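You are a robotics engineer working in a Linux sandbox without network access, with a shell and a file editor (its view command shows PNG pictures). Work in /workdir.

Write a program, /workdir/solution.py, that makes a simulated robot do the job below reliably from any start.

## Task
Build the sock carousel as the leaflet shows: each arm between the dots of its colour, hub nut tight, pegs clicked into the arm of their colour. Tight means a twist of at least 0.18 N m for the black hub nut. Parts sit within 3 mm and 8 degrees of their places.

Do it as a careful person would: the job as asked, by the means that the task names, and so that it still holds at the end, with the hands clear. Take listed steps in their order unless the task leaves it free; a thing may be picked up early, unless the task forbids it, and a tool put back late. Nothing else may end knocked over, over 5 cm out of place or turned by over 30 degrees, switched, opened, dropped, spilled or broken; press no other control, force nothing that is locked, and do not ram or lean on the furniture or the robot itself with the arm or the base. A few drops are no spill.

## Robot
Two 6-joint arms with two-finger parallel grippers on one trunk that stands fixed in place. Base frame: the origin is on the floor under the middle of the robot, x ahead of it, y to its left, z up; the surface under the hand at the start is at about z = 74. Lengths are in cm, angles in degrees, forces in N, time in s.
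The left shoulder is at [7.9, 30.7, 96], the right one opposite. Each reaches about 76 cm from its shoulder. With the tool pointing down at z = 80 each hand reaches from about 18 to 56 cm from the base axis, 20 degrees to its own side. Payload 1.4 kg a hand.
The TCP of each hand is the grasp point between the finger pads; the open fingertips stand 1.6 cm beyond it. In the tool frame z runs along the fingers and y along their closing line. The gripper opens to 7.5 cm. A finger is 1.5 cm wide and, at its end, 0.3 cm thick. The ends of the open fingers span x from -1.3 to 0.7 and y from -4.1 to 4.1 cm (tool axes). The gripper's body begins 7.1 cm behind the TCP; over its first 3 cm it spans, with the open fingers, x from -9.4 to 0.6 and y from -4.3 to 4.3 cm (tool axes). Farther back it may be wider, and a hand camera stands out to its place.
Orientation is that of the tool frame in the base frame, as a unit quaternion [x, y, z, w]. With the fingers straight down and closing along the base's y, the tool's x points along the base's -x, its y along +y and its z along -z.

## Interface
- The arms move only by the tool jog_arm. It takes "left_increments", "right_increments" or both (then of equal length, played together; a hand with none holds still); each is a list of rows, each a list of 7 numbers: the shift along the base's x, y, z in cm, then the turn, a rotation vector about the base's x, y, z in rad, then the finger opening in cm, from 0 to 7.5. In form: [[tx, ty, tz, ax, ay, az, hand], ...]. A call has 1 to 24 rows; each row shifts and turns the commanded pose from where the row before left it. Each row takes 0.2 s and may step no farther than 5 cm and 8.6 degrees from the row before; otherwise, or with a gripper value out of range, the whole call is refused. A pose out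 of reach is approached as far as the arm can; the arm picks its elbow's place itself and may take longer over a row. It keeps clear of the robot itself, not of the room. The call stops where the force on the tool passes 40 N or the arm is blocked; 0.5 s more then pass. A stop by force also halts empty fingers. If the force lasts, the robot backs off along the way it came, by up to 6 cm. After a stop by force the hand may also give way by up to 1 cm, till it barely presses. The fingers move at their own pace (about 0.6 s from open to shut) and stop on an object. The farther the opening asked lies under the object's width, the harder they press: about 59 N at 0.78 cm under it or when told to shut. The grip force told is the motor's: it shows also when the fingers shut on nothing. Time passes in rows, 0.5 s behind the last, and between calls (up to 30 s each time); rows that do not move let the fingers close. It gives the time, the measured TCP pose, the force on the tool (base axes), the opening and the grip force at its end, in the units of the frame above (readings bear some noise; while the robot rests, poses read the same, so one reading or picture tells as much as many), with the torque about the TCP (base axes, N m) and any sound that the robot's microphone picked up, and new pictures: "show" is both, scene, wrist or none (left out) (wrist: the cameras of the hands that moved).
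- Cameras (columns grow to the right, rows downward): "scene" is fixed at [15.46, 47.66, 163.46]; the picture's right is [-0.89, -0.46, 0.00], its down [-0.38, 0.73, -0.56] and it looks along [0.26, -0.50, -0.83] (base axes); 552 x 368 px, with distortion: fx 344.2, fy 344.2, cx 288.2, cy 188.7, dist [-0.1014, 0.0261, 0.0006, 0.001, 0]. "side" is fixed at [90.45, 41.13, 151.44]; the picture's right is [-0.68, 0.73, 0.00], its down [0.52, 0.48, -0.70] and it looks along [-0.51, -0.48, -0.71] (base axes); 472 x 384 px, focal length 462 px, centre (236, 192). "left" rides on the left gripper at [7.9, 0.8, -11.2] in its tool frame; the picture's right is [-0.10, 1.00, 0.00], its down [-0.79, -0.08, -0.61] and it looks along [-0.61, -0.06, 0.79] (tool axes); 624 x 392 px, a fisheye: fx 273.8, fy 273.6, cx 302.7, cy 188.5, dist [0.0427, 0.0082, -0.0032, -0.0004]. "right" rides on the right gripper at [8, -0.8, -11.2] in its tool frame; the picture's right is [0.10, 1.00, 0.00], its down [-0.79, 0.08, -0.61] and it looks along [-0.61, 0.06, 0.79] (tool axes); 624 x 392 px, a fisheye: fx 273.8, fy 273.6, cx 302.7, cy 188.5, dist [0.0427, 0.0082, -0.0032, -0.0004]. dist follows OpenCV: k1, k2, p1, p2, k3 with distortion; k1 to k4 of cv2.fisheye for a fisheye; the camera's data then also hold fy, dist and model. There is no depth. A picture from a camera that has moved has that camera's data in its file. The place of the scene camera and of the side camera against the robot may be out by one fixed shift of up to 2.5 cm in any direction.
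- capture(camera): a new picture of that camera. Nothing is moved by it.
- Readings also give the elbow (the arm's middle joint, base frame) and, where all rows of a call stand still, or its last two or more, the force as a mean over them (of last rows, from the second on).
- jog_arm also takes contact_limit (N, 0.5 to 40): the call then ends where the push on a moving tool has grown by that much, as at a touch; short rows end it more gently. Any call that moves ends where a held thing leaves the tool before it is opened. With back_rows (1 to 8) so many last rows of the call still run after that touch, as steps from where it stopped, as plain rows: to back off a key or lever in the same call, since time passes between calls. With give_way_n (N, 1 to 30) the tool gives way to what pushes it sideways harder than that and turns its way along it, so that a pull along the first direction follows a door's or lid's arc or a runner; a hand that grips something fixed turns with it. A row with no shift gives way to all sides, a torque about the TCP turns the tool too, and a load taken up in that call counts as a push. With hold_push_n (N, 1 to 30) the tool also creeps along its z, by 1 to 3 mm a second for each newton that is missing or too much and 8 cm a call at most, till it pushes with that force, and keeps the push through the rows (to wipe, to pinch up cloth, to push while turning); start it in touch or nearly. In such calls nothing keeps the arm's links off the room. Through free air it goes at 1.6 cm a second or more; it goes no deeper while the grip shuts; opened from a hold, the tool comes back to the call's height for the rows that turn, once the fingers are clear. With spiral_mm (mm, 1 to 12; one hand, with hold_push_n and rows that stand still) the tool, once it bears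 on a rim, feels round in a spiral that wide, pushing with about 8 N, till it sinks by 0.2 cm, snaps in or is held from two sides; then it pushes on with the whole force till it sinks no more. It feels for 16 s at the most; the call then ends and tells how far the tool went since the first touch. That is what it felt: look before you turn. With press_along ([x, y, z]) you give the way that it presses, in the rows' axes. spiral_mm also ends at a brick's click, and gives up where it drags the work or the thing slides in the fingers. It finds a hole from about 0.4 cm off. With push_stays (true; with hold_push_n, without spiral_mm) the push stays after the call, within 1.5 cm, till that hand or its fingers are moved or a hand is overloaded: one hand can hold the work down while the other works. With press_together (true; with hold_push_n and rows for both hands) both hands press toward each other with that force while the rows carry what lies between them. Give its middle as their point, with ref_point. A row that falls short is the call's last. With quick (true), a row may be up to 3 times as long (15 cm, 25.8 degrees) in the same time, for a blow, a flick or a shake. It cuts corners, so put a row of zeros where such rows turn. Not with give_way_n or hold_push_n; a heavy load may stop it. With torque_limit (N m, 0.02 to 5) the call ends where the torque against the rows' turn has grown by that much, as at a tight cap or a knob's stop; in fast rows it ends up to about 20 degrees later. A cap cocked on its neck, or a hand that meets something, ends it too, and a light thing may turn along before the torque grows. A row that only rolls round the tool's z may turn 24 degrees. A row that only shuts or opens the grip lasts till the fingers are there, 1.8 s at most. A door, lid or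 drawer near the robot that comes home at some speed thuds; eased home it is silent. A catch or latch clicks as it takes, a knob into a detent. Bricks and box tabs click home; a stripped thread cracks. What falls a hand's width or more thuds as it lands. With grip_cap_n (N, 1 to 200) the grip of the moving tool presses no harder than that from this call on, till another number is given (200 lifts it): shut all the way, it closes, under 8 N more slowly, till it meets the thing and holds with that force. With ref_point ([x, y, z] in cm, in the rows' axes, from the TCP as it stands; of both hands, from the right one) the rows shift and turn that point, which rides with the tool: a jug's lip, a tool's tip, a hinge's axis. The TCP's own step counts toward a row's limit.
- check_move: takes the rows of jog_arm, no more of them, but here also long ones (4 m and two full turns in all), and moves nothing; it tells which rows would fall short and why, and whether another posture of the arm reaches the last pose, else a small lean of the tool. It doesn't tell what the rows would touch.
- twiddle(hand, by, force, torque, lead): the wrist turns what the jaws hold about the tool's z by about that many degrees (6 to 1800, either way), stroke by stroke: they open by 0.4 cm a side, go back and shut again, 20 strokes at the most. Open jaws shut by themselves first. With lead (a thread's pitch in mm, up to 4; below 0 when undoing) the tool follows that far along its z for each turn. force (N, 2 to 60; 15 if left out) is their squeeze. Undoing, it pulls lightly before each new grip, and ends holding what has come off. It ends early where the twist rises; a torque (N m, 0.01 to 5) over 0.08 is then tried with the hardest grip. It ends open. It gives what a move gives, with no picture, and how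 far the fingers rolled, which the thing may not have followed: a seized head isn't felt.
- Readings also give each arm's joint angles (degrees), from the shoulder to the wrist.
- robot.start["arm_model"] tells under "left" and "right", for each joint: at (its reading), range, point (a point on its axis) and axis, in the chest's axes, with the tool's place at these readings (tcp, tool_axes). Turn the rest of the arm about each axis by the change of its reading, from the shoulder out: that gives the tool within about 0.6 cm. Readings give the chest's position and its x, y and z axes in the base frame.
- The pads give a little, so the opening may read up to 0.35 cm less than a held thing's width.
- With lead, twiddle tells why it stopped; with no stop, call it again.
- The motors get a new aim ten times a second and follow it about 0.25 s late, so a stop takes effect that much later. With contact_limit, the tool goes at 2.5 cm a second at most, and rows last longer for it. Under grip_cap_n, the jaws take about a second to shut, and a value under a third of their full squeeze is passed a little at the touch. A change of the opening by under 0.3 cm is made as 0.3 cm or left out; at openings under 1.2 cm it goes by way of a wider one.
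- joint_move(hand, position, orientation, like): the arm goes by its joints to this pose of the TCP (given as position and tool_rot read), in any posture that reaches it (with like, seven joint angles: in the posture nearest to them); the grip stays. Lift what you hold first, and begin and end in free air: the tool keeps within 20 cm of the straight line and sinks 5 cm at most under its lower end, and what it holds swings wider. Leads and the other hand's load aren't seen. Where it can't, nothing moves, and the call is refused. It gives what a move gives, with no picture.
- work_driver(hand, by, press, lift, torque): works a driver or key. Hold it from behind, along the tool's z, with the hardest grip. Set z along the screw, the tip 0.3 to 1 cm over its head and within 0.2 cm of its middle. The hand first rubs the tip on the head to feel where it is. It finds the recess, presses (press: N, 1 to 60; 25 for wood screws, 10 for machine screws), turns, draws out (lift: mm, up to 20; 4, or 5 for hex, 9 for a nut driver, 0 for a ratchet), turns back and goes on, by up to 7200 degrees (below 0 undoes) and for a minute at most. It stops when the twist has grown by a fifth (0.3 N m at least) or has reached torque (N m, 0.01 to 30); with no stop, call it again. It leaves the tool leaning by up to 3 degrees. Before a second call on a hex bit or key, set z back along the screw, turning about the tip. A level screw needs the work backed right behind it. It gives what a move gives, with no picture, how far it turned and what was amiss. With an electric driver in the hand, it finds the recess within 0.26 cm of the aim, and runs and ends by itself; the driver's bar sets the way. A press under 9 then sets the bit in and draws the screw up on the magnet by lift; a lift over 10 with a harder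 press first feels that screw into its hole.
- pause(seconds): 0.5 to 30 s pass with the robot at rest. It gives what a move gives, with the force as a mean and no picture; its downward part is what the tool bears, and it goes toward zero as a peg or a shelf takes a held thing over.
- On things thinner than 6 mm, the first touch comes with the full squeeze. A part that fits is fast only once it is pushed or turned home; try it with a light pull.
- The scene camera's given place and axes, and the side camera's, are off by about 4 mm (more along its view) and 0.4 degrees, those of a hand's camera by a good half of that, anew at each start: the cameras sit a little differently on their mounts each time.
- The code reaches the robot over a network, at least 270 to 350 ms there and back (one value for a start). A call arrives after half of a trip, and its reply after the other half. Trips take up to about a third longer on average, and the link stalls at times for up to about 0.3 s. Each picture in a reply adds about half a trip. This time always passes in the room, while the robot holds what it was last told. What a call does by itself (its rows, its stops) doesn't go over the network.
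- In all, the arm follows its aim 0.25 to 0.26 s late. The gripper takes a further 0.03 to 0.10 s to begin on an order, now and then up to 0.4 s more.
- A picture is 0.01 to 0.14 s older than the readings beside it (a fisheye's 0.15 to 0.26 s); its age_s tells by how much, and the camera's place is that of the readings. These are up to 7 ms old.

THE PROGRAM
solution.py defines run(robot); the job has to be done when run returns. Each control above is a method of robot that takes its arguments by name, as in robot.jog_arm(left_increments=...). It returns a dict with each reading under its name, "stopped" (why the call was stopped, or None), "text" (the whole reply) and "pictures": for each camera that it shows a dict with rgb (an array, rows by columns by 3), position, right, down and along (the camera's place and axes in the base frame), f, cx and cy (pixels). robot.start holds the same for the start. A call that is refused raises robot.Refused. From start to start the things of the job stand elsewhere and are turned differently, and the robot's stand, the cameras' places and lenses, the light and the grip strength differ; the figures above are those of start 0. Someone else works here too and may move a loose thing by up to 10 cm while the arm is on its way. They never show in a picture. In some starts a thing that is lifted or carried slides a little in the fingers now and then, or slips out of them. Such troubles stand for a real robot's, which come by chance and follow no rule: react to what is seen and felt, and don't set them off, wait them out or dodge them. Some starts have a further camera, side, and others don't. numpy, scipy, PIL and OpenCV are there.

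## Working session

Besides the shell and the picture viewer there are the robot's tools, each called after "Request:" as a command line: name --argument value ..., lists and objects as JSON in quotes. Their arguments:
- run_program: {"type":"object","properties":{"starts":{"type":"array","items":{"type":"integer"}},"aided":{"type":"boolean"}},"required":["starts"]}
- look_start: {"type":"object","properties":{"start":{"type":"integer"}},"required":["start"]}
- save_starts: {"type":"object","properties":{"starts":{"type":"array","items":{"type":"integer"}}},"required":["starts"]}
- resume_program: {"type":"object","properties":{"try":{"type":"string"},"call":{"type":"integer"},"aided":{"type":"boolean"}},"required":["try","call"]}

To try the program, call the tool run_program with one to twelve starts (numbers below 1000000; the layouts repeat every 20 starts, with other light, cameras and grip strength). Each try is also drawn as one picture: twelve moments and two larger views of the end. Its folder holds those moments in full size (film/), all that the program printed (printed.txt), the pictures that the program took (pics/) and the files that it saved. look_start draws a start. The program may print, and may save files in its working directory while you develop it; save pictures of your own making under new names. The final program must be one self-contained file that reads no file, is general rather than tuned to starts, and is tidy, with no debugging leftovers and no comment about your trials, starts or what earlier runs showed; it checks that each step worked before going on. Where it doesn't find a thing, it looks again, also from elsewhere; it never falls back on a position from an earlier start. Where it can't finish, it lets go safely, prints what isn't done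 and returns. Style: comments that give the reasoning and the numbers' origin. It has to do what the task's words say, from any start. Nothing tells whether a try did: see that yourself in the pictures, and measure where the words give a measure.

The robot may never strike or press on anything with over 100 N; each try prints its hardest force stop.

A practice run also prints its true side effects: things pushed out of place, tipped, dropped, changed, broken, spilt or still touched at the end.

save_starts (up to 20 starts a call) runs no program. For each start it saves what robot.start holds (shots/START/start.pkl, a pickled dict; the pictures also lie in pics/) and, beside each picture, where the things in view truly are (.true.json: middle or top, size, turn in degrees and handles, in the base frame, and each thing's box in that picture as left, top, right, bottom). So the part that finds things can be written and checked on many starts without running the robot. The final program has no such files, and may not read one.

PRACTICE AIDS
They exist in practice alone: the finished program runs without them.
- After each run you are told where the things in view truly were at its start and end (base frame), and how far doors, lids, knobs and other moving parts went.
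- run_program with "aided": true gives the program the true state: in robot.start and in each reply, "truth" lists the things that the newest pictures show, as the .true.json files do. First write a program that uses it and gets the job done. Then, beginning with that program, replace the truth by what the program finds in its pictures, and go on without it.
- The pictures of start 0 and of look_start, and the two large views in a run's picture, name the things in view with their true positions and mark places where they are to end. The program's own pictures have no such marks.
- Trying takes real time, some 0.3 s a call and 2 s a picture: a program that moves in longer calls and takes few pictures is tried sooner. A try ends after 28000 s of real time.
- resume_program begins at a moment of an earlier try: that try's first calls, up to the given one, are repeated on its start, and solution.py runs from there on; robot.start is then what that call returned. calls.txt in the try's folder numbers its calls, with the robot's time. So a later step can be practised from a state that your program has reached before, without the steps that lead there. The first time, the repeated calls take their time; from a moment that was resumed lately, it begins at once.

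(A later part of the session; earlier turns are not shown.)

View /tmp/scene.png

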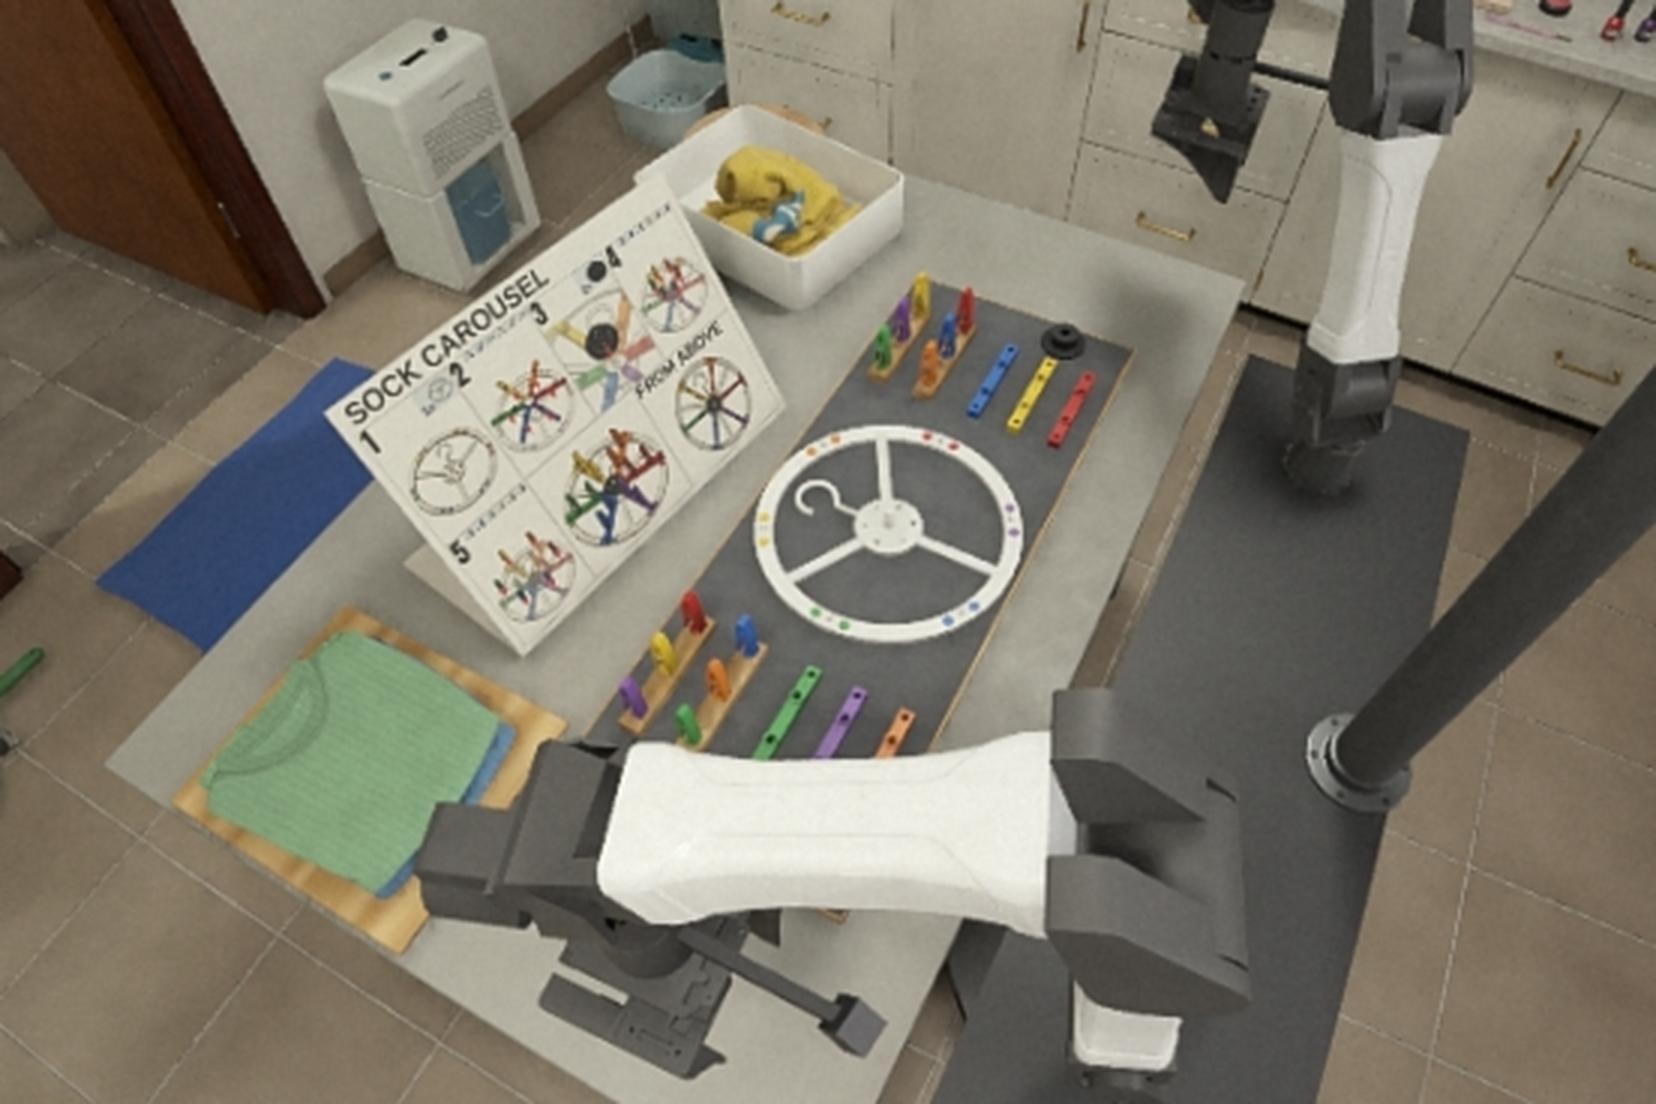

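View /tmp/side.png

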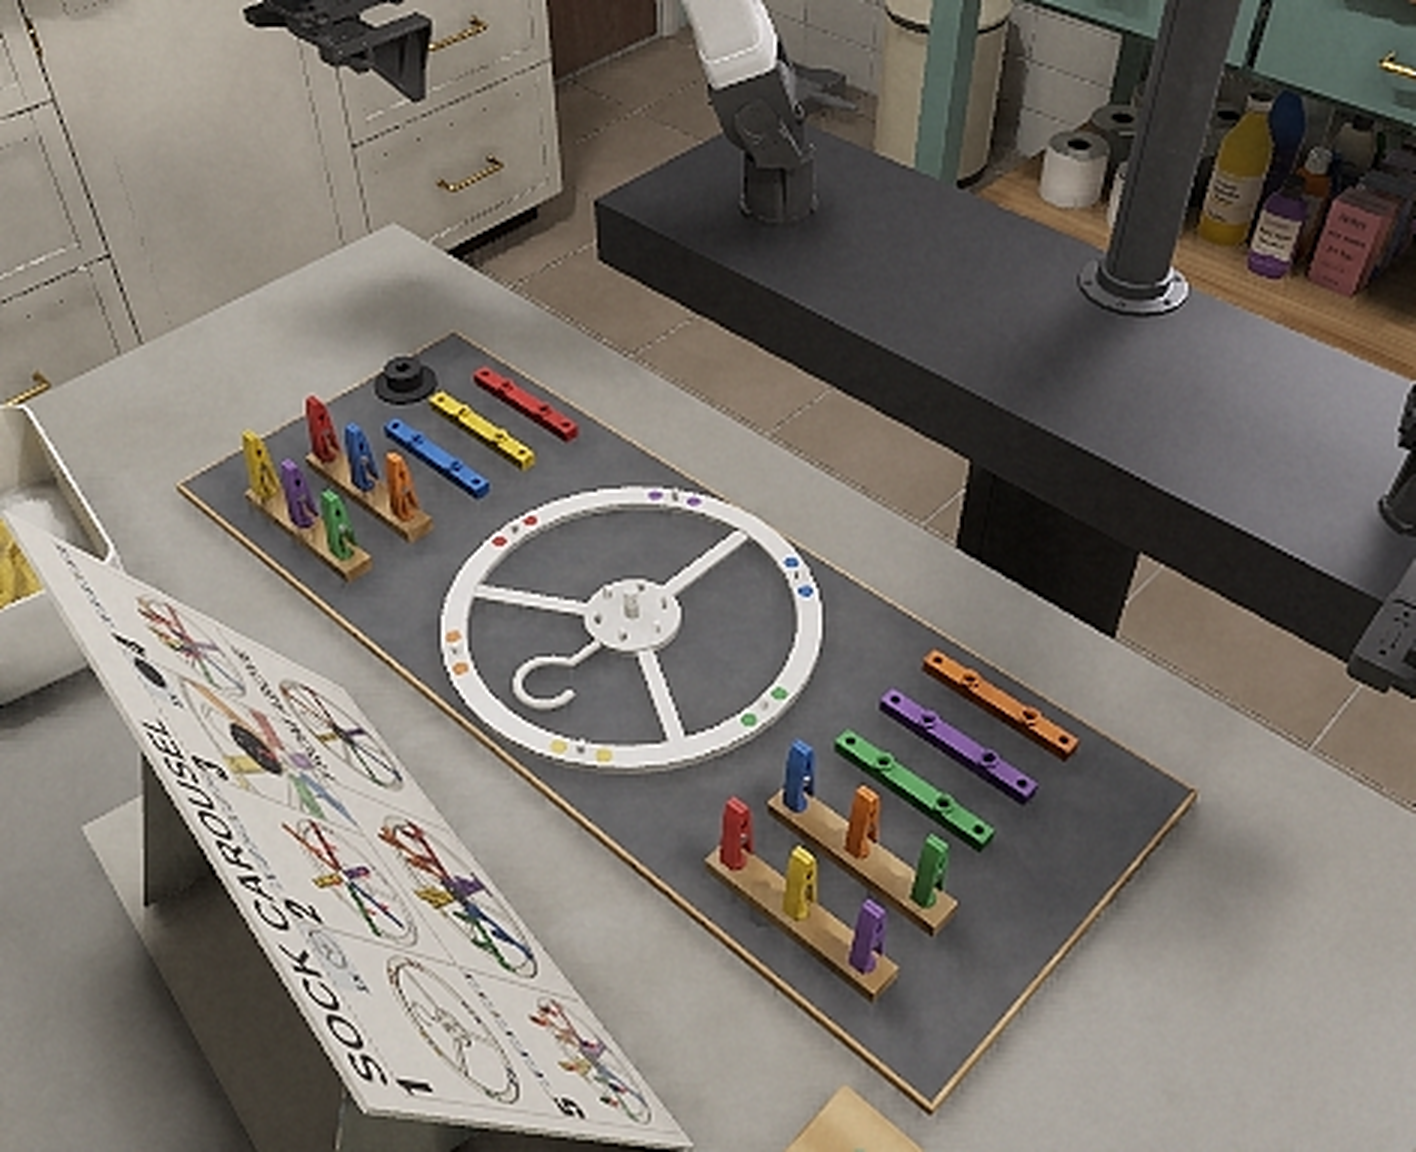

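View /tmp/left.png

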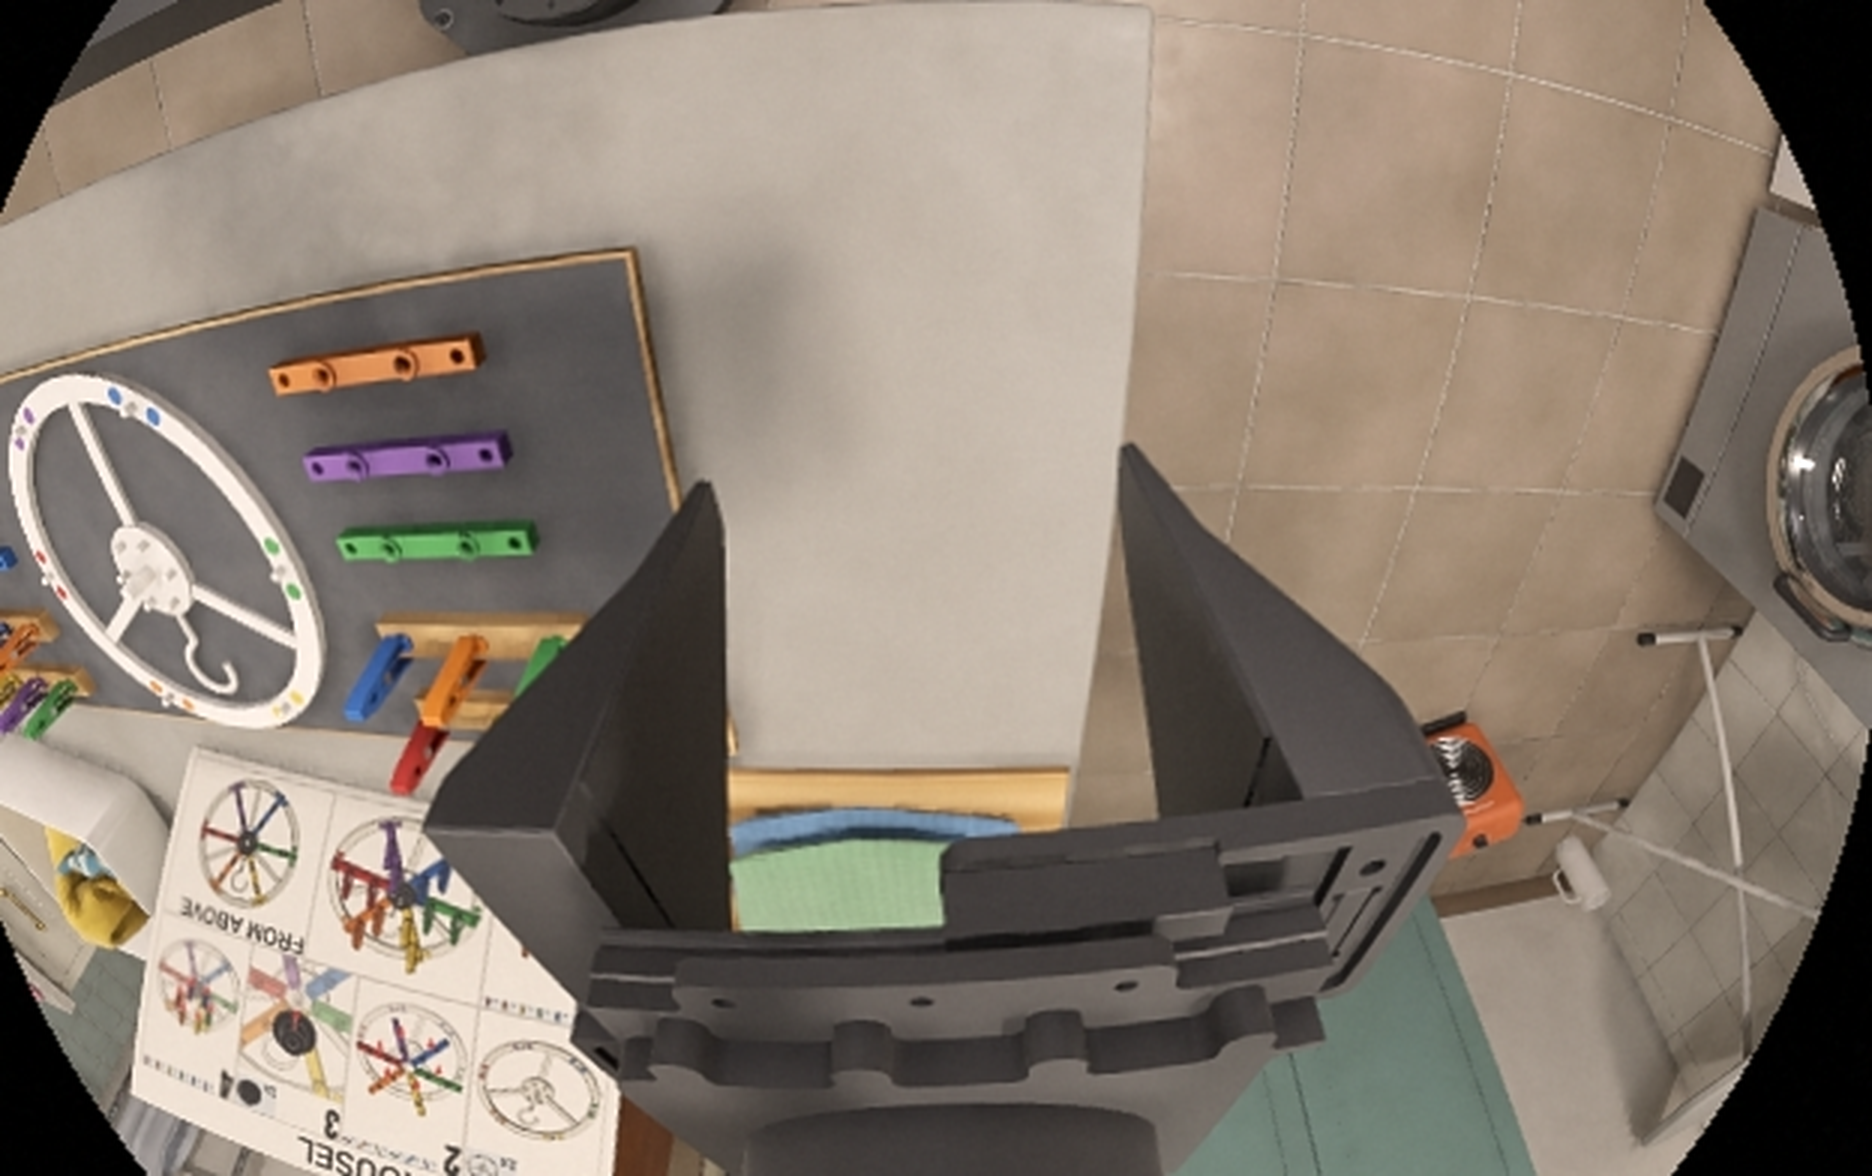

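```bash
cd /workdir; python3 -c "
from PIL import Image, ImageDraw
import os
for k in range(2):
    W=Image.new('RGB',(552*3,368*4))
    for i in range(10):
        s=k*10+i
        im=Image.open(f'shots/{s}/pics/000_scene.png'); ImageDraw.Draw(im).text((5,5),str(s),fill='red')
        W.paste(im.resize((552,368)),((i%3)*552,(i//3)*368))
    W.save(f'/tmp/m{k}.png')
"
python3 - <<'E'
import pickle, json, glob
import numpy as np
np.set_printoptions(precision=3,suppress=True)
for s in range(20):
    d=pickle.load(open(f'/workdir/shots/{s}/start.pkl','rb'))
    print(s,d['left_position'],d['right_position'],d['chest position'],{c:(p['rgb'].shape,p['f'],p.get('model')) for c,p in d['pictures'].items()}, d['pictures']['scene']['position'])
    T={}
    for f in glob.glob(f'/workdir/shots/{s}/pics/*.true.json'):
        for t in json.load(open(f))['things']:
            T[(t['name'],tuple(t['centre']))]=t
    print('   ',[(t['name'].split()[0],t['centre'],t['yaw']) for k,t in sorted(T.items()) if 'arm' in k[0]])
    print('   ',set((t['name'].split()[-1],tuple(t['size']),tuple(t['foot_top_z'])) for k,t in sorted(T.items())))
E
```

```text
0 [29.49, 39.99, 95.94] [25.35, -59.02, 96.3] [-0.01, -0.01, 96.01] {'scene': ((368, 552, 3), 344.2, 'radial'), 'right': ((392, 624, 3), 273.8, 'fisheye'), 'left': ((392, 624, 3), 273.8, 'fisheye'), 'side': ((384, 472, 3), 462.0, None)} [ 15.46  47.66 163.46]
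    [('blue', [42.5, -36.0, 75.6], -90.0), ('green', [42.5, 14.0, 75.6], -90.0), ('orange', [32.5, 14.0, 75.6], -90.0), ('purple', [37.5, 14.0, 75.6], -90.0), ('red', [32.5, -36.0, 75.6], -90.0), ('yellow', [37.5, -36.0, 75.6], -90.0)]
    {('arm', (12.2, 1.4, 1.5), (74.9, 76.4)), ('peg', (2.0, 1.3, 7.2), (75.1, 82.3))}
1 [29.64, 40.08, 96.01] [20.73, -51.15, 100.47] [0.01, -0.02, 96.0] {'scene': ((368, 552, 3), 338.0, 'radial'), 'right': ((392, 624, 3), 273.8, 'fisheye'), 'left': ((392, 624, 3), 273.8, 'fisheye'), 'side': ((384, 472, 3), 413.5, None)} [ 20.61  48.39 164.34]
    [('blue', [42.5, -36.0, 75.6], -90.0), ('green', [42.5, 14.0, 75.6], -90.0), ('orange', [32.5, 14.0, 75.6], -90.0), ('purple', [37.5, 14.0, 75.6], -90.0), ('red', [32.5, -36.0, 75.6], -90.0), ('yellow', [37.5, -36.0, 75.6], -90.0)]
    {('arm', (12.2, 1.4, 1.5), (74.9, 76.4)), ('peg', (2.0, 1.3, 7.2), (75.1, 82.3))}
2 [27.17, 44.75, 99.93] [25.25, -47.51, 95.93] [0.0, -0.02, 96.0] {'scene': ((368, 552, 3), 413.9, 'radial'), 'right': ((392, 624, 3), 273.8, 'fisheye'), 'left': ((392, 624, 3), 273.8, 'fisheye'), 'side': ((384, 472, 3), 527.5, None)} [ 60.95  61.65 154.99]
    [('blue', [47.5, -26.0, 75.6], -90.0), ('green', [47.5, 24.0, 75.6], -90.0), ('orange', [37.5, 24.0, 75.6], -90.0), ('purple', [42.5, 24.0, 75.6], -90.0), ('red', [37.5, -26.0, 75.6], -90.0), ('yellow', [42.5, -26.0, 75.6], -90.0)]
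    {('arm', (12.2, 1.4, 1.5), (74.9, 76.4)), ('peg', (2.0, 1.3, 7.2), (75.1, 82.3))}
3 [28.52, 41.85, 96.04] [22.67, -50.0, 96.03] [0.01, -0.02, 95.99] {'scene': ((368, 552, 3), 427.1, 'radial'), 'right': ((392, 624, 3), 273.8, 'fisheye'), 'left': ((392, 624, 3), 273.8, 'fisheye'), 'side': ((384, 472, 3), 527.5, None)} [ 90.63 -49.25 140.47]
    [('blue', [37.5, -31.0, 75.6], -90.0), ('green', [37.9, 17.9, 75.6], 83.0), ('orange', [27.5, 19.0, 75.6], -90.0), ('purple', [32.5, 19.0, 75.6], -90.0), ('red', [27.5, -31.0, 75.6], -90.0), ('yellow', [32.5, -31.0, 75.6], -90.0)]
    {('arm', (12.2, 1.4, 1.5), (74.9, 76.4)), ('peg', (2.0, 1.3, 7.2), (75.1, 82.3))}
4 [32.06, 8.59, 96.33] [30.93, -24.69, 100.07] [-0.01, 0.01, 96.01] {'scene': ((368, 552, 3), 436.1, 'radial'), 'right': ((392, 624, 3), 273.8, 'fisheye'), 'left': ((392, 624, 3), 273.8, 'fisheye'), 'side': ((384, 472, 3), 527.5, None)} [ 86.07 -15.06 156.27]
    [('blue', [37.5, -31.0, 75.6], -90.0), ('green', [37.5, 19.0, 75.6], -90.0), ('orange', [27.5, 19.0, 75.6], -90.0), ('purple', [32.5, 19.0, 75.6], -90.0), ('red', [27.5, -31.0, 75.6], -90.0), ('yellow', [32.5, -31.0, 75.6], -90.0)]
    {('arm', (12.2, 1.4, 1.5), (74.9, 76.4)), ('peg', (2.0, 1.3, 7.2), (75.1, 82.3))}
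5 [25.66, 46.79, 95.93] [26.63, -45.62, 95.98] [-0.01, 0.01, 96.0] {'scene': ((368, 552, 3), 471.5, 'radial'), 'right': ((392, 624, 3), 273.8, 'fisheye'), 'left': ((392, 624, 3), 273.8, 'fisheye'), 'side': ((384, 472, 3), 527.5, None)} [114.42   6.98 146.8 ]
    [('blue', [47.5, -21.0, 75.6], -90.0), ('green', [47.5, 29.0, 75.6], -90.0), ('orange', [37.5, 29.0, 75.6], -90.0), ('purple', [42.5, 29.0, 75.6], -90.0), ('red', [37.5, -21.0, 75.6], -90.0), ('yellow', [42.5, -21.0, 75.6], -90.0)]
    {('arm', (12.2, 1.4, 1.5), (74.9, 76.4)), ('peg', (2.0, 1.3, 7.2), (75.1, 82.3))}
6 [28.88, 41.8, 97.97] [31.14, -24.59, 99.57] [-0.01, 0.01, 96.0] {'scene': ((368, 552, 3), 471.5, 'radial'), 'right': ((392, 624, 3), 273.8, 'fisheye'), 'left': ((392, 624, 3), 273.8, 'fisheye'), 'side': ((384, 472, 3), 517.0, None)} [ -7.89 -89.33 225.09]
    [('blue', [37.5, -31.0, 75.6], -90.0), ('green', [37.5, 19.0, 75.6], -90.0), ('orange', [27.5, 19.0, 75.6], -90.0), ('purple', [32.5, 19.0, 75.6], -90.0), ('red', [27.5, -31.0, 75.6], -90.0), ('yellow', [32.5, -31.0, 75.6], -90.0)]
    {('arm', (12.2, 1.4, 1.5), (74.9, 76.4)), ('peg', (2.0, 1.3, 7.2), (75.1, 82.3))}
7 [30.46, 37.82, 96.06] [18.38, -52.05, 100.78] [0.01, -0.0, 96.0] {'scene': ((368, 552, 3), 369.0, 'radial'), 'right': ((392, 624, 3), 273.8, 'fisheye'), 'left': ((392, 624, 3), 273.8, 'fisheye'), 'side': ((384, 472, 3), 386.2, None)} [ 26.9  -86.88 139.6 ]
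    [('blue', [42.5, -41.0, 75.6], -90.0), ('green', [42.5, 9.0, 75.6], -90.0), ('orange', [32.5, 9.0, 75.6], -90.0), ('purple', [37.5, 9.0, 75.6], -90.0), ('red', [32.5, -41.0, 75.6], -90.0), ('yellow', [37.5, -41.0, 75.6], -90.0)]
    {('arm', (12.2, 1.4, 1.5), (74.9, 76.4)), ('peg', (2.0, 1.3, 7.2), (75.1, 82.3))}
8 [26.2, 47.17, 101.67] [26.92, -45.61, 100.56] [0.0, -0.02, 96.0] {'scene': ((368, 552, 3), 400.4, 'radial'), 'right': ((392, 624, 3), 273.8, 'fisheye'), 'left': ((392, 624, 3), 273.8, 'fisheye'), 'side': ((384, 472, 3), 487.8, None)} [105.69 -38.57 144.55]
    [('blue', [47.5, -21.0, 75.6], -90.0), ('green', [47.5, 29.0, 75.6], -90.0), ('orange', [37.4, 27.9, 75.6], -86.0), ('purple', [42.5, 29.0, 75.6], -90.0), ('red', [37.5, -21.0, 75.6], -90.0), ('yellow', [42.5, -21.0, 75.6], -90.0)]
    {('arm', (12.2, 1.4, 1.5), (74.9, 76.4)), ('peg', (2.0, 1.3, 7.2), (75.1, 82.3))}
9 [28.83, 41.78, 98.21] [22.69, -50.01, 102.31] [-0.0, 0.02, 96.0] {'scene': ((368, 552, 3), 415.6, 'radial'), 'right': ((392, 624, 3), 273.8, 'fisheye'), 'left': ((392, 624, 3), 273.8, 'fisheye'), 'side': ((384, 472, 3), 527.5, None)} [ 87.83 -46.12 147.99]
    [('blue', [37.5, -31.0, 75.6], -90.0), ('green', [37.5, 19.0, 75.6], -90.0), ('orange', [27.5, 19.0, 75.6], -90.0), ('purple', [32.5, 19.0, 75.6], -90.0), ('red', [27.5, -31.0, 75.6], -90.0), ('yellow', [32.5, -31.0, 75.6], -90.0)]
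    {('arm', (12.2, 1.4, 1.5), (74.9, 76.4)), ('peg', (2.0, 1.3, 7.2), (75.1, 82.3))}
10 [27.34, 44.77, 95.92] [25.19, -47.42, 95.91] [0.0, 0.01, 96.02] {'scene': ((368, 552, 3), 342.1, 'radial'), 'right': ((392, 624, 3), 273.8, 'fisheye'), 'left': ((392, 624, 3), 273.8, 'fisheye'), 'side': ((384, 472, 3), 453.6, None)} [  7.9   39.89 166.84]
    [('blue', [47.5, -26.0, 75.6], -90.0), ('green', [47.5, 24.0, 75.6], -90.0), ('orange', [37.5, 24.0, 75.6], -90.0), ('purple', [42.5, 24.0, 75.6], -90.0), ('red', [37.5, -26.0, 75.6], -90.0), ('yellow', [42.5, -26.0, 75.6], -90.0)]
    {('arm', (12.2, 1.4, 1.5), (74.9, 76.4)), ('peg', (2.0, 1.3, 7.2), (75.1, 82.3))}
11 [26.05, 47.32, 100.59] [26.92, -45.7, 95.86] [-0.01, 0.01, 95.98] {'scene': ((368, 552, 3), 424.9, 'radial'), 'right': ((392, 624, 3), 273.8, 'fisheye'), 'left': ((392, 624, 3), 273.8, 'fisheye'), 'side': ((384, 472, 3), 454.3, None)} [ 24.53  59.77 162.62]
    [('blue', [46.5, -20.0, 75.6], 89.0), ('green', [47.5, 29.0, 75.6], -90.0), ('orange', [37.5, 29.0, 75.6], -90.0), ('purple', [42.5, 29.0, 75.6], -90.0), ('red', [37.5, -21.0, 75.6], -90.0), ('yellow', [42.5, -21.0, 75.6], -90.0)]
    {('arm', (12.2, 1.4, 1.5), (74.9, 76.4)), ('peg', (2.0, 1.3, 7.2), (75.1, 82.3))}
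12 [28.53, 41.85, 95.96] [36.41, -28.83, 96.14] [0.0, 0.03, 95.98] {'scene': ((368, 552, 3), 379.3, 'radial'), 'right': ((392, 624, 3), 273.8, 'fisheye'), 'left': ((392, 624, 3), 273.8, 'fisheye'), 'side': ((384, 472, 3), 408.9, None)} [ 64.72 -51.48 160.39]
    [('blue', [37.5, -31.0, 75.6], -90.0), ('green', [37.6, 17.3, 75.6], -111.0), ('orange', [27.5, 19.0, 75.6], -90.0), ('purple', [32.5, 19.0, 75.6], -90.0), ('red', [27.5, -31.0, 75.6], -90.0), ('yellow', [32.1, -30.3, 75.6], -76.0)]
    {('arm', (12.2, 1.4, 1.5), (74.9, 76.4)), ('peg', (2.0, 1.3, 7.2), (75.1, 82.3))}
13 [28.65, 42.59, 99.23] [23.09, -49.44, 100.46] [-0.0, -0.01, 96.0] {'scene': ((368, 552, 3), 433.2, 'radial'), 'right': ((392, 624, 3), 273.8, 'fisheye'), 'left': ((392, 624, 3), 273.8, 'fisheye'), 'side': ((384, 472, 3), 527.5, None)} [ 86.3   38.47 156.59]
    [('blue', [42.5, -31.0, 75.6], -90.0), ('green', [42.5, 19.0, 75.6], -90.0), ('orange', [32.5, 19.0, 75.6], -90.0), ('purple', [37.5, 19.0, 75.6], -90.0), ('red', [32.5, -31.0, 75.6], -90.0), ('yellow', [37.5, -31.0, 75.6], -90.0)]
    {('arm', (12.2, 1.4, 1.5), (74.9, 76.4)), ('peg', (2.0, 1.3, 7.2), (75.1, 82.3))}
14 [28.78, 41.88, 96.0] [22.94, -50.35, 95.94] [0.01, 0.02, 96.01] {'scene': ((368, 552, 3), 393.2, 'radial'), 'right': ((392, 624, 3), 273.8, 'fisheye'), 'left': ((392, 624, 3), 273.8, 'fisheye'), 'side': ((384, 472, 3), 527.5, None)} [ 70.97 -61.57 148.94]
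    [('blue', [37.5, -31.0, 75.6], -90.0), ('green', [37.5, 19.0, 75.6], -90.0), ('orange', [27.5, 19.0, 75.6], -90.0), ('purple', [30.6, 18.1, 75.6], -90.0), ('red', [27.5, -31.0, 75.6], -90.0), ('yellow', [32.5, -31.0, 75.6], -90.0)]
    {('arm', (12.2, 1.4, 1.5), (74.9, 76.4)), ('peg', (2.0, 1.3, 7.2), (75.1, 82.3))}
15 [29.04, 41.75, 96.03] [33.93, -25.69, 96.25] [0.0, -0.01, 96.0] {'scene': ((368, 552, 3), 367.9, 'radial'), 'right': ((392, 624, 3), 273.8, 'fisheye'), 'left': ((392, 624, 3), 273.8, 'fisheye'), 'side': ((384, 472, 3), 527.5, None)} [ 15.28 -53.55 162.78]
    [('blue', [37.5, -31.0, 75.6], -90.0), ('green', [37.5, 19.0, 75.6], -90.0), ('orange', [27.5, 19.0, 75.6], -90.0), ('purple', [32.5, 19.0, 75.6], -90.0), ('red', [27.5, -31.0, 75.6], -90.0), ('yellow', [32.5, -31.0, 75.6], -90.0)]
    {('arm', (12.2, 1.4, 1.5), (74.9, 76.4)), ('peg', (2.0, 1.3, 7.2), (75.1, 82.3))}
16 [25.64, 47.31, 95.98] [26.35, -45.32, 95.94] [-0.0, 0.01, 96.01] {'scene': ((368, 552, 3), 471.5, 'radial'), 'right': ((392, 624, 3), 273.8, 'fisheye'), 'left': ((392, 624, 3), 273.8, 'fisheye'), 'side': ((384, 472, 3), 415.1, None)} [  38.42 -108.76  156.6 ]
    [('blue', [47.5, -21.0, 75.6], -90.0), ('green', [47.5, 29.0, 75.6], -90.0), ('orange', [37.5, 29.0, 75.6], -90.0), ('purple', [42.5, 29.0, 75.6], -90.0), ('red', [37.5, -21.0, 75.6], -90.0), ('yellow', [42.5, -21.0, 75.6], -90.0)]
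    {('arm', (12.2, 1.4, 1.5), (74.9, 76.4)), ('peg', (2.0, 1.3, 7.2), (75.1, 82.3))}
17 [28.89, 42.11, 96.02] [23.04, -50.44, 95.95] [0.01, 0.0, 96.01] {'scene': ((368, 552, 3), 395.0, 'radial'), 'right': ((392, 624, 3), 273.8, 'fisheye'), 'left': ((392, 624, 3), 273.8, 'fisheye'), 'side': ((384, 472, 3), 376.4, None)} [ 74.45 -44.92 162.52]
    [('blue', [37.5, -31.0, 75.6], -90.0), ('green', [37.3, 17.4, 75.6], -73.0), ('orange', [27.5, 19.0, 75.6], -90.0), ('purple', [32.5, 19.0, 75.6], -90.0), ('red', [27.5, -31.0, 75.6], -90.0), ('yellow', [32.5, -31.0, 75.6], -90.0)]
    {('arm', (12.2, 1.4, 1.5), (74.9, 76.4)), ('peg', (2.0, 1.3, 7.2), (75.1, 82.3))}
18 [25.94, 46.76, 95.87] [26.86, -45.37, 95.92] [-0.0, -0.01, 95.99] {'scene': ((368, 552, 3), 340.6, 'radial'), 'right': ((392, 624, 3), 273.8, 'fisheye'), 'left': ((392, 624, 3), 273.8, 'fisheye'), 'side': ((384, 472, 3), 460.8, None)} [  8.15  42.48 166.99]
    [('blue', [47.5, -21.0, 75.6], -90.0), ('green', [47.5, 29.0, 75.6], -90.0), ('orange', [37.5, 29.0, 75.6], -90.0), ('purple', [42.5, 29.0, 75.6], -90.0), ('red', [37.5, -21.0, 75.6], -90.0), ('yellow', [42.5, -21.0, 75.6], -90.0)]
    {('arm', (12.2, 1.4, 1.5), (74.9, 76.4)), ('peg', (2.0, 1.3, 7.2), (75.1, 82.3))}
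19 [29.75, 40.55, 100.3] [21.51, -51.0, 102.45] [0.01, 0.02, 95.99] {'scene': ((368, 552, 3), 346.6, 'radial'), 'right': ((392, 624, 3), 273.8, 'fisheye'), 'left': ((392, 624, 3), 273.8, 'fisheye'), 'side': ((384, 472, 3), 459.3, None)} [ 14.39  46.63 164.63]
    [('blue', [47.5, -36.0, 75.6], -90.0), ('green', [47.5, 14.0, 75.6], -90.0), ('orange', [37.5, 14.0, 75.6], -90.0), ('purple', [42.5, 14.0, 75.6], -90.0), ('red', [37.5, -36.0, 75.6], -90.0), ('yellow', [42.5, -36.0, 75.6], -90.0)]
    {('arm', (12.2, 1.4, 1.5), (74.9, 76.4)), ('peg', (2.0, 1.3, 7.2), (75.1, 82.3))}
```

View /tmp/m0.png

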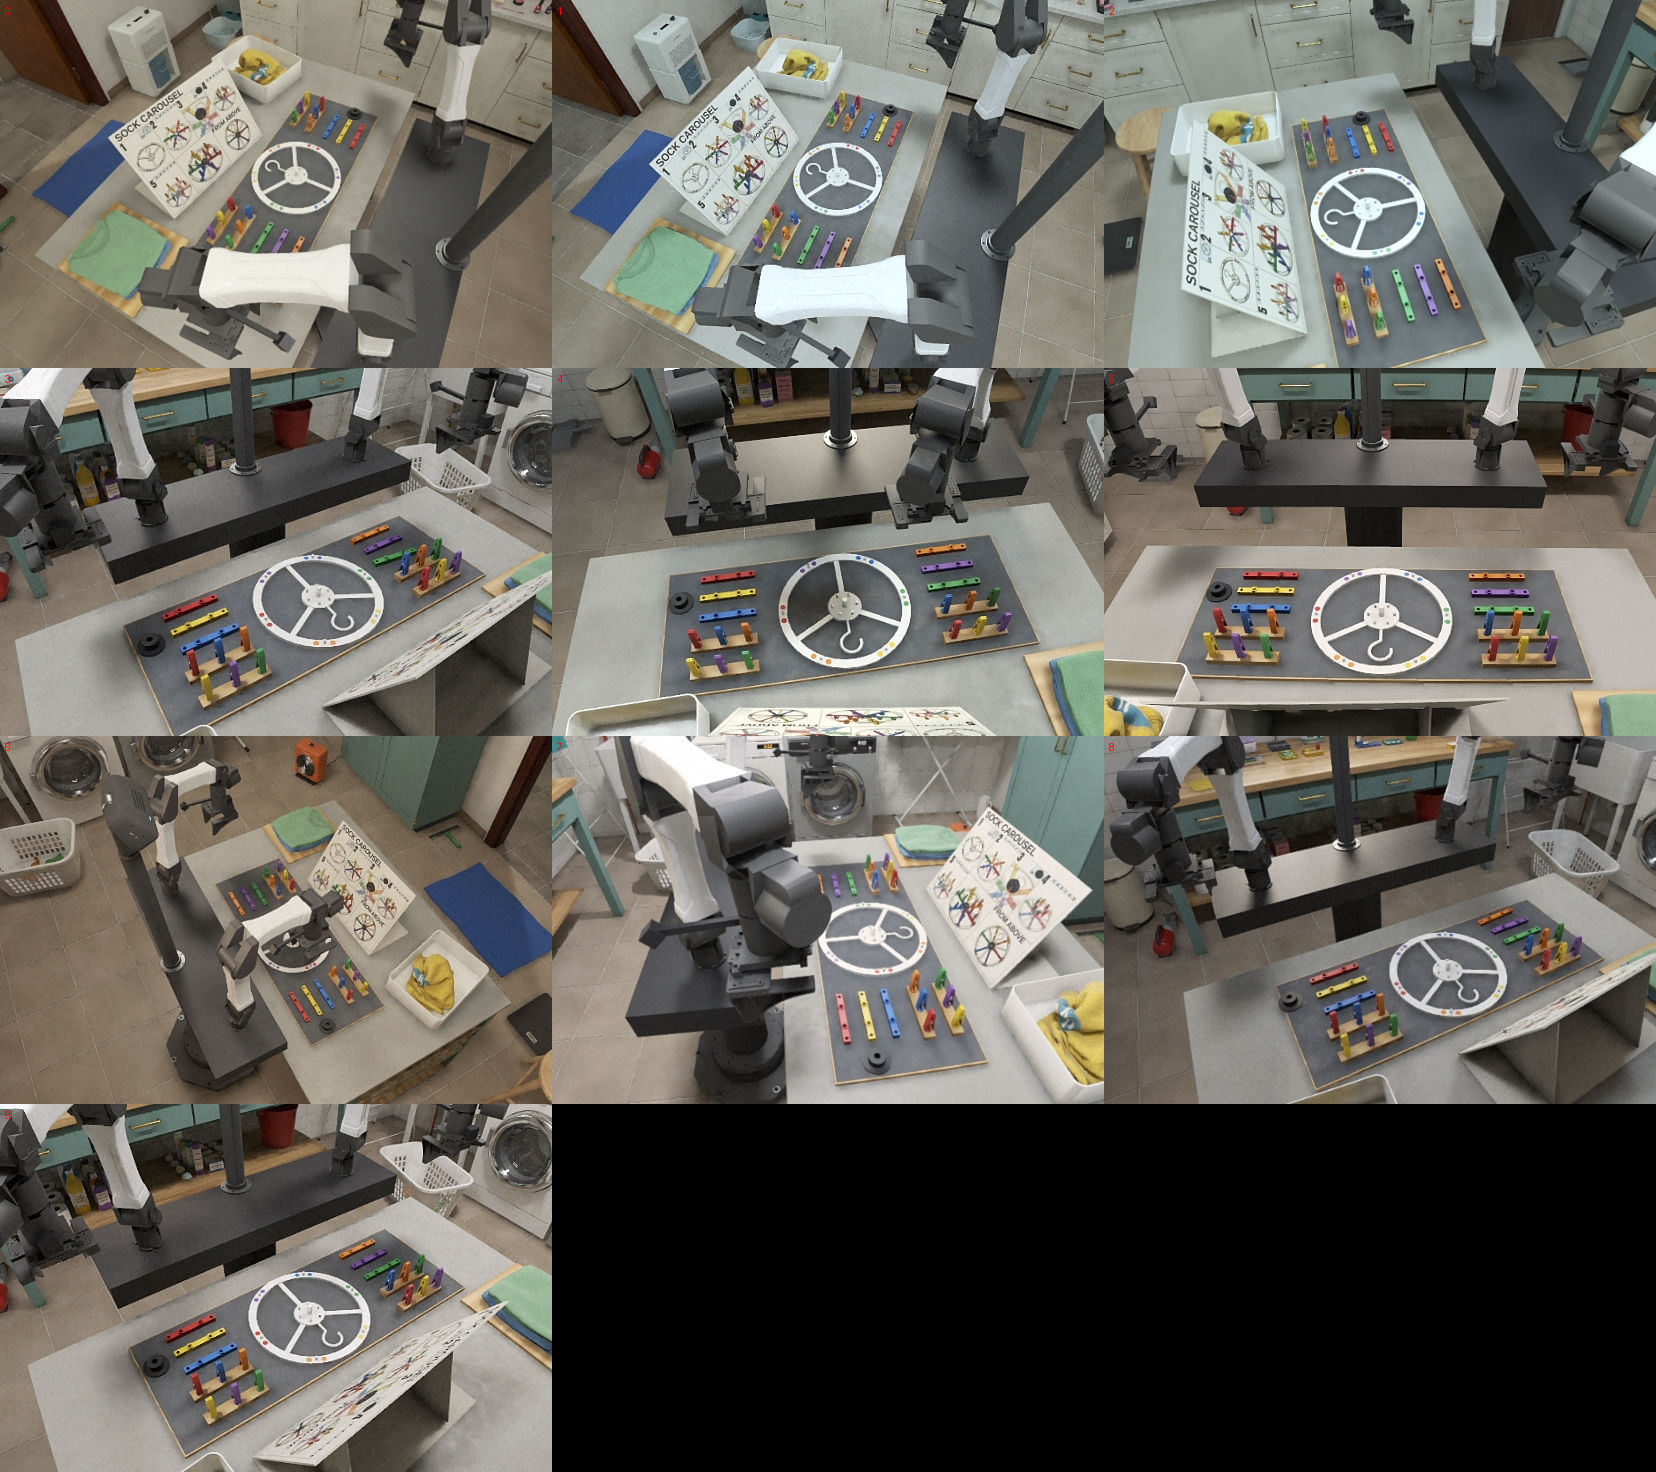

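View /tmp/m1.png

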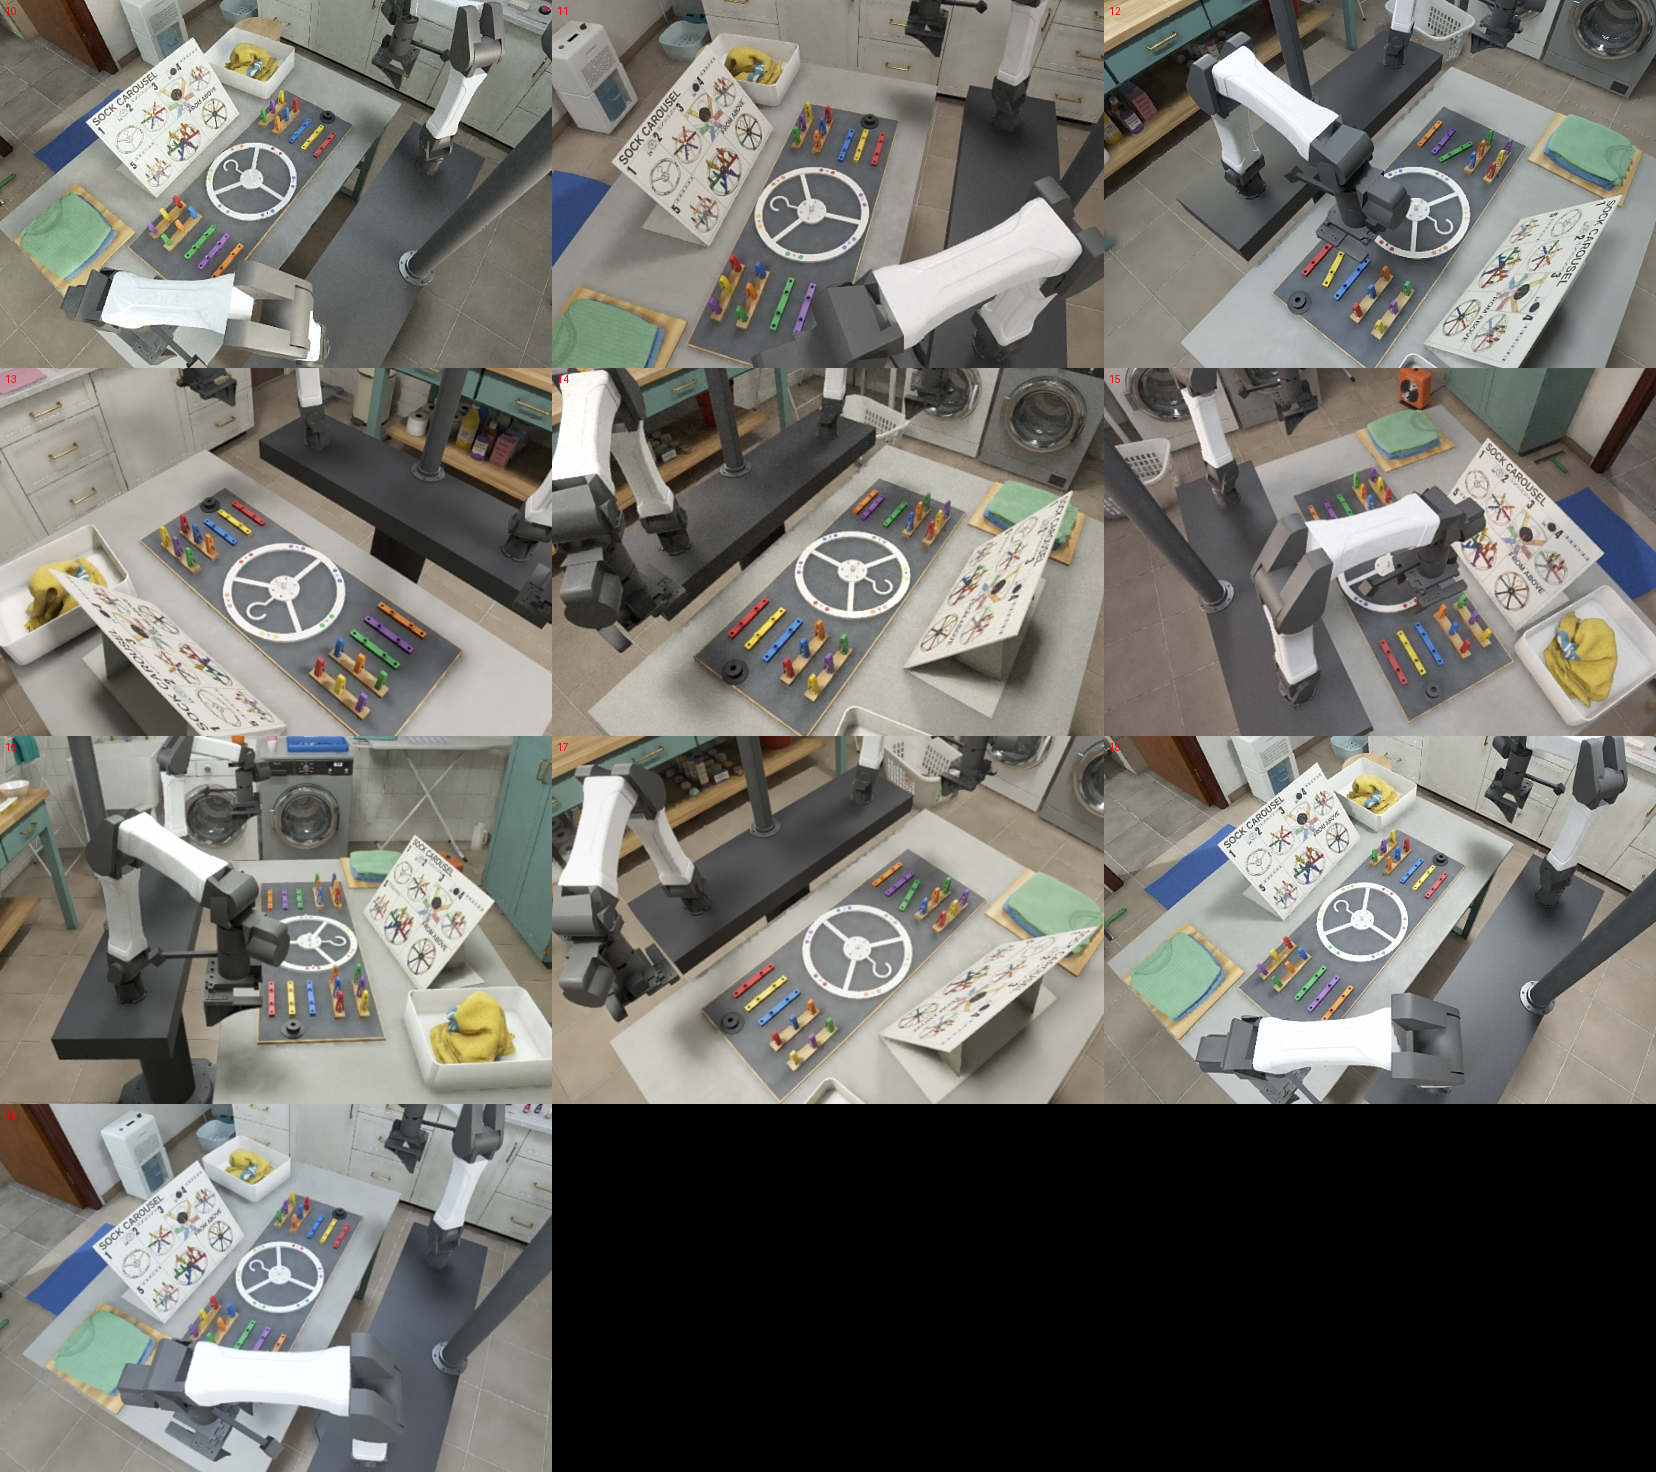

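```bash
mkdir -p /workdir/dev && cd /workdir/dev && cat > base0.py <<'E'
import numpy as np, cv2, pickle, time
from scipy.spatial.transform import Rotation as Rot
np.set_printoptions(precision=3, suppress=True, linewidth=160)
DOWN = np.diag([-1., 1., -1.])
def rz(d): return Rot.from_euler('z', d, degrees=True).as_matrix()
def ry(d): return Rot.from_euler('y', d, degrees=True).as_matrix()
def rx(d): return Rot.from_euler('x', d, degrees=True).as_matrix()
def tool(yaw=0, lean=0, roll=0): return rz(yaw) @ ry(-lean) @ rx(roll) @ DOWN
LOG=[]
class H:
    def __init__(s, robot, name):
        s.r=robot; s.n=name; s.upd(robot.start); s.cp=s.p.copy(); s.cR=s.R.copy(); s.g=s.w
    def upd(s, d):
        s.d=d; n=s.n
        s.p=np.array(d[n+'_position']); s.R=Rot.from_quat(d[n+'_tool_rot']).as_matrix(); s.w=d[n+'_grip_width']
        s.f=np.array(d[n+'_ft_force']); s.q=np.array(d[n+'_joint angles'])
    def jog(s, rows, **k):
        d=s.r.jog_arm(**{s.n+'_increments':[list(map(float,r)) for r in rows]}, **k); s.upd(d); return d
    def go(s, p=None, R=None, g=None, step=3., hold=1, **k):
        p=s.cp if p is None else np.array(p,float); R=s.cR if R is None else R
        if g is not None: s.g=g
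        s.g=min(s.g,7.5)
        dp=p-s.cp; dr=Rot.from_matrix(R@s.cR.T).as_rotvec()
        n=max(1,int(np.ceil(max(np.linalg.norm(dp)/step,np.degrees(np.linalg.norm(dr))/7))))
        rows=[[*(dp/n),*(dr/n),s.g]]*n+[[0]*6+[s.g]]*hold
        for i in range(0,len(rows),24): d=s.jog(rows[i:i+24], **k)
        s.cp=p; s.cR=R
        print(s.n,'go',p,'->',s.p,'err',s.p-p,np.degrees(Rot.from_matrix(s.R@R.T).as_rotvec()),'w',s.w,'f',s.f,'q',s.q,d['stopped'],'t',d['time'])
        return d
    def pic(s, tag=''):
        d=s.r.capture(camera=s.n); LOG.append((tag,s.n,s.p.copy(),s.R.copy(),d)); return d
def dump():
    pickle.dump(LOG,open('log.pkl','wb'))
E
cat > e1.py <<'E'
def run(robot):
    print([a for a in dir(robot) if not a.startswith('__')])
    R=H(robot,'right'); L=H(robot,'left')
    d=R.go([40,-36,95],tool(0,0)); print(d['text']); d=R.pic(); print(d.keys()); print(d['text'])
    R.go([45,-20,97],tool(0,25)); R.pic()
    R.go([52,-20,90],tool(0,35)); R.pic()
    R.go([54,-6,95],tool(0,35)); R.pic()
    R.go([54,-18,98],tool(0,40)); R.pic()
    R.go([40,-11,90],tool(0,0)); R.pic()
    R.go([40,-11,82],tool(0,0)); R.pic()
    R.go([38,-11,80],tool(0,20)); R.pic()
    R.go([38,-20,88],tool(0,0))
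    R.go([34,-36,80],tool(0,0)); R.pic()
    R.go([36,-46,80],tool(0,0)); R.pic()
    R.go([33,-46,79],tool(0,30)); R.pic()
    R.go([42,-36,82],tool(0,25)); R.pic()
    R.go([42,-36,90],tool(0,0))
    R.go([47,-31,86],tool(-70,10)); R.pic()
    R.go([36,-36,92],tool(0,0))
    R.go(g=0,hold=4); R.pic()
    dump()
E
cat base0.py e1.py > ../solution.py
```

```text
(no output)
```

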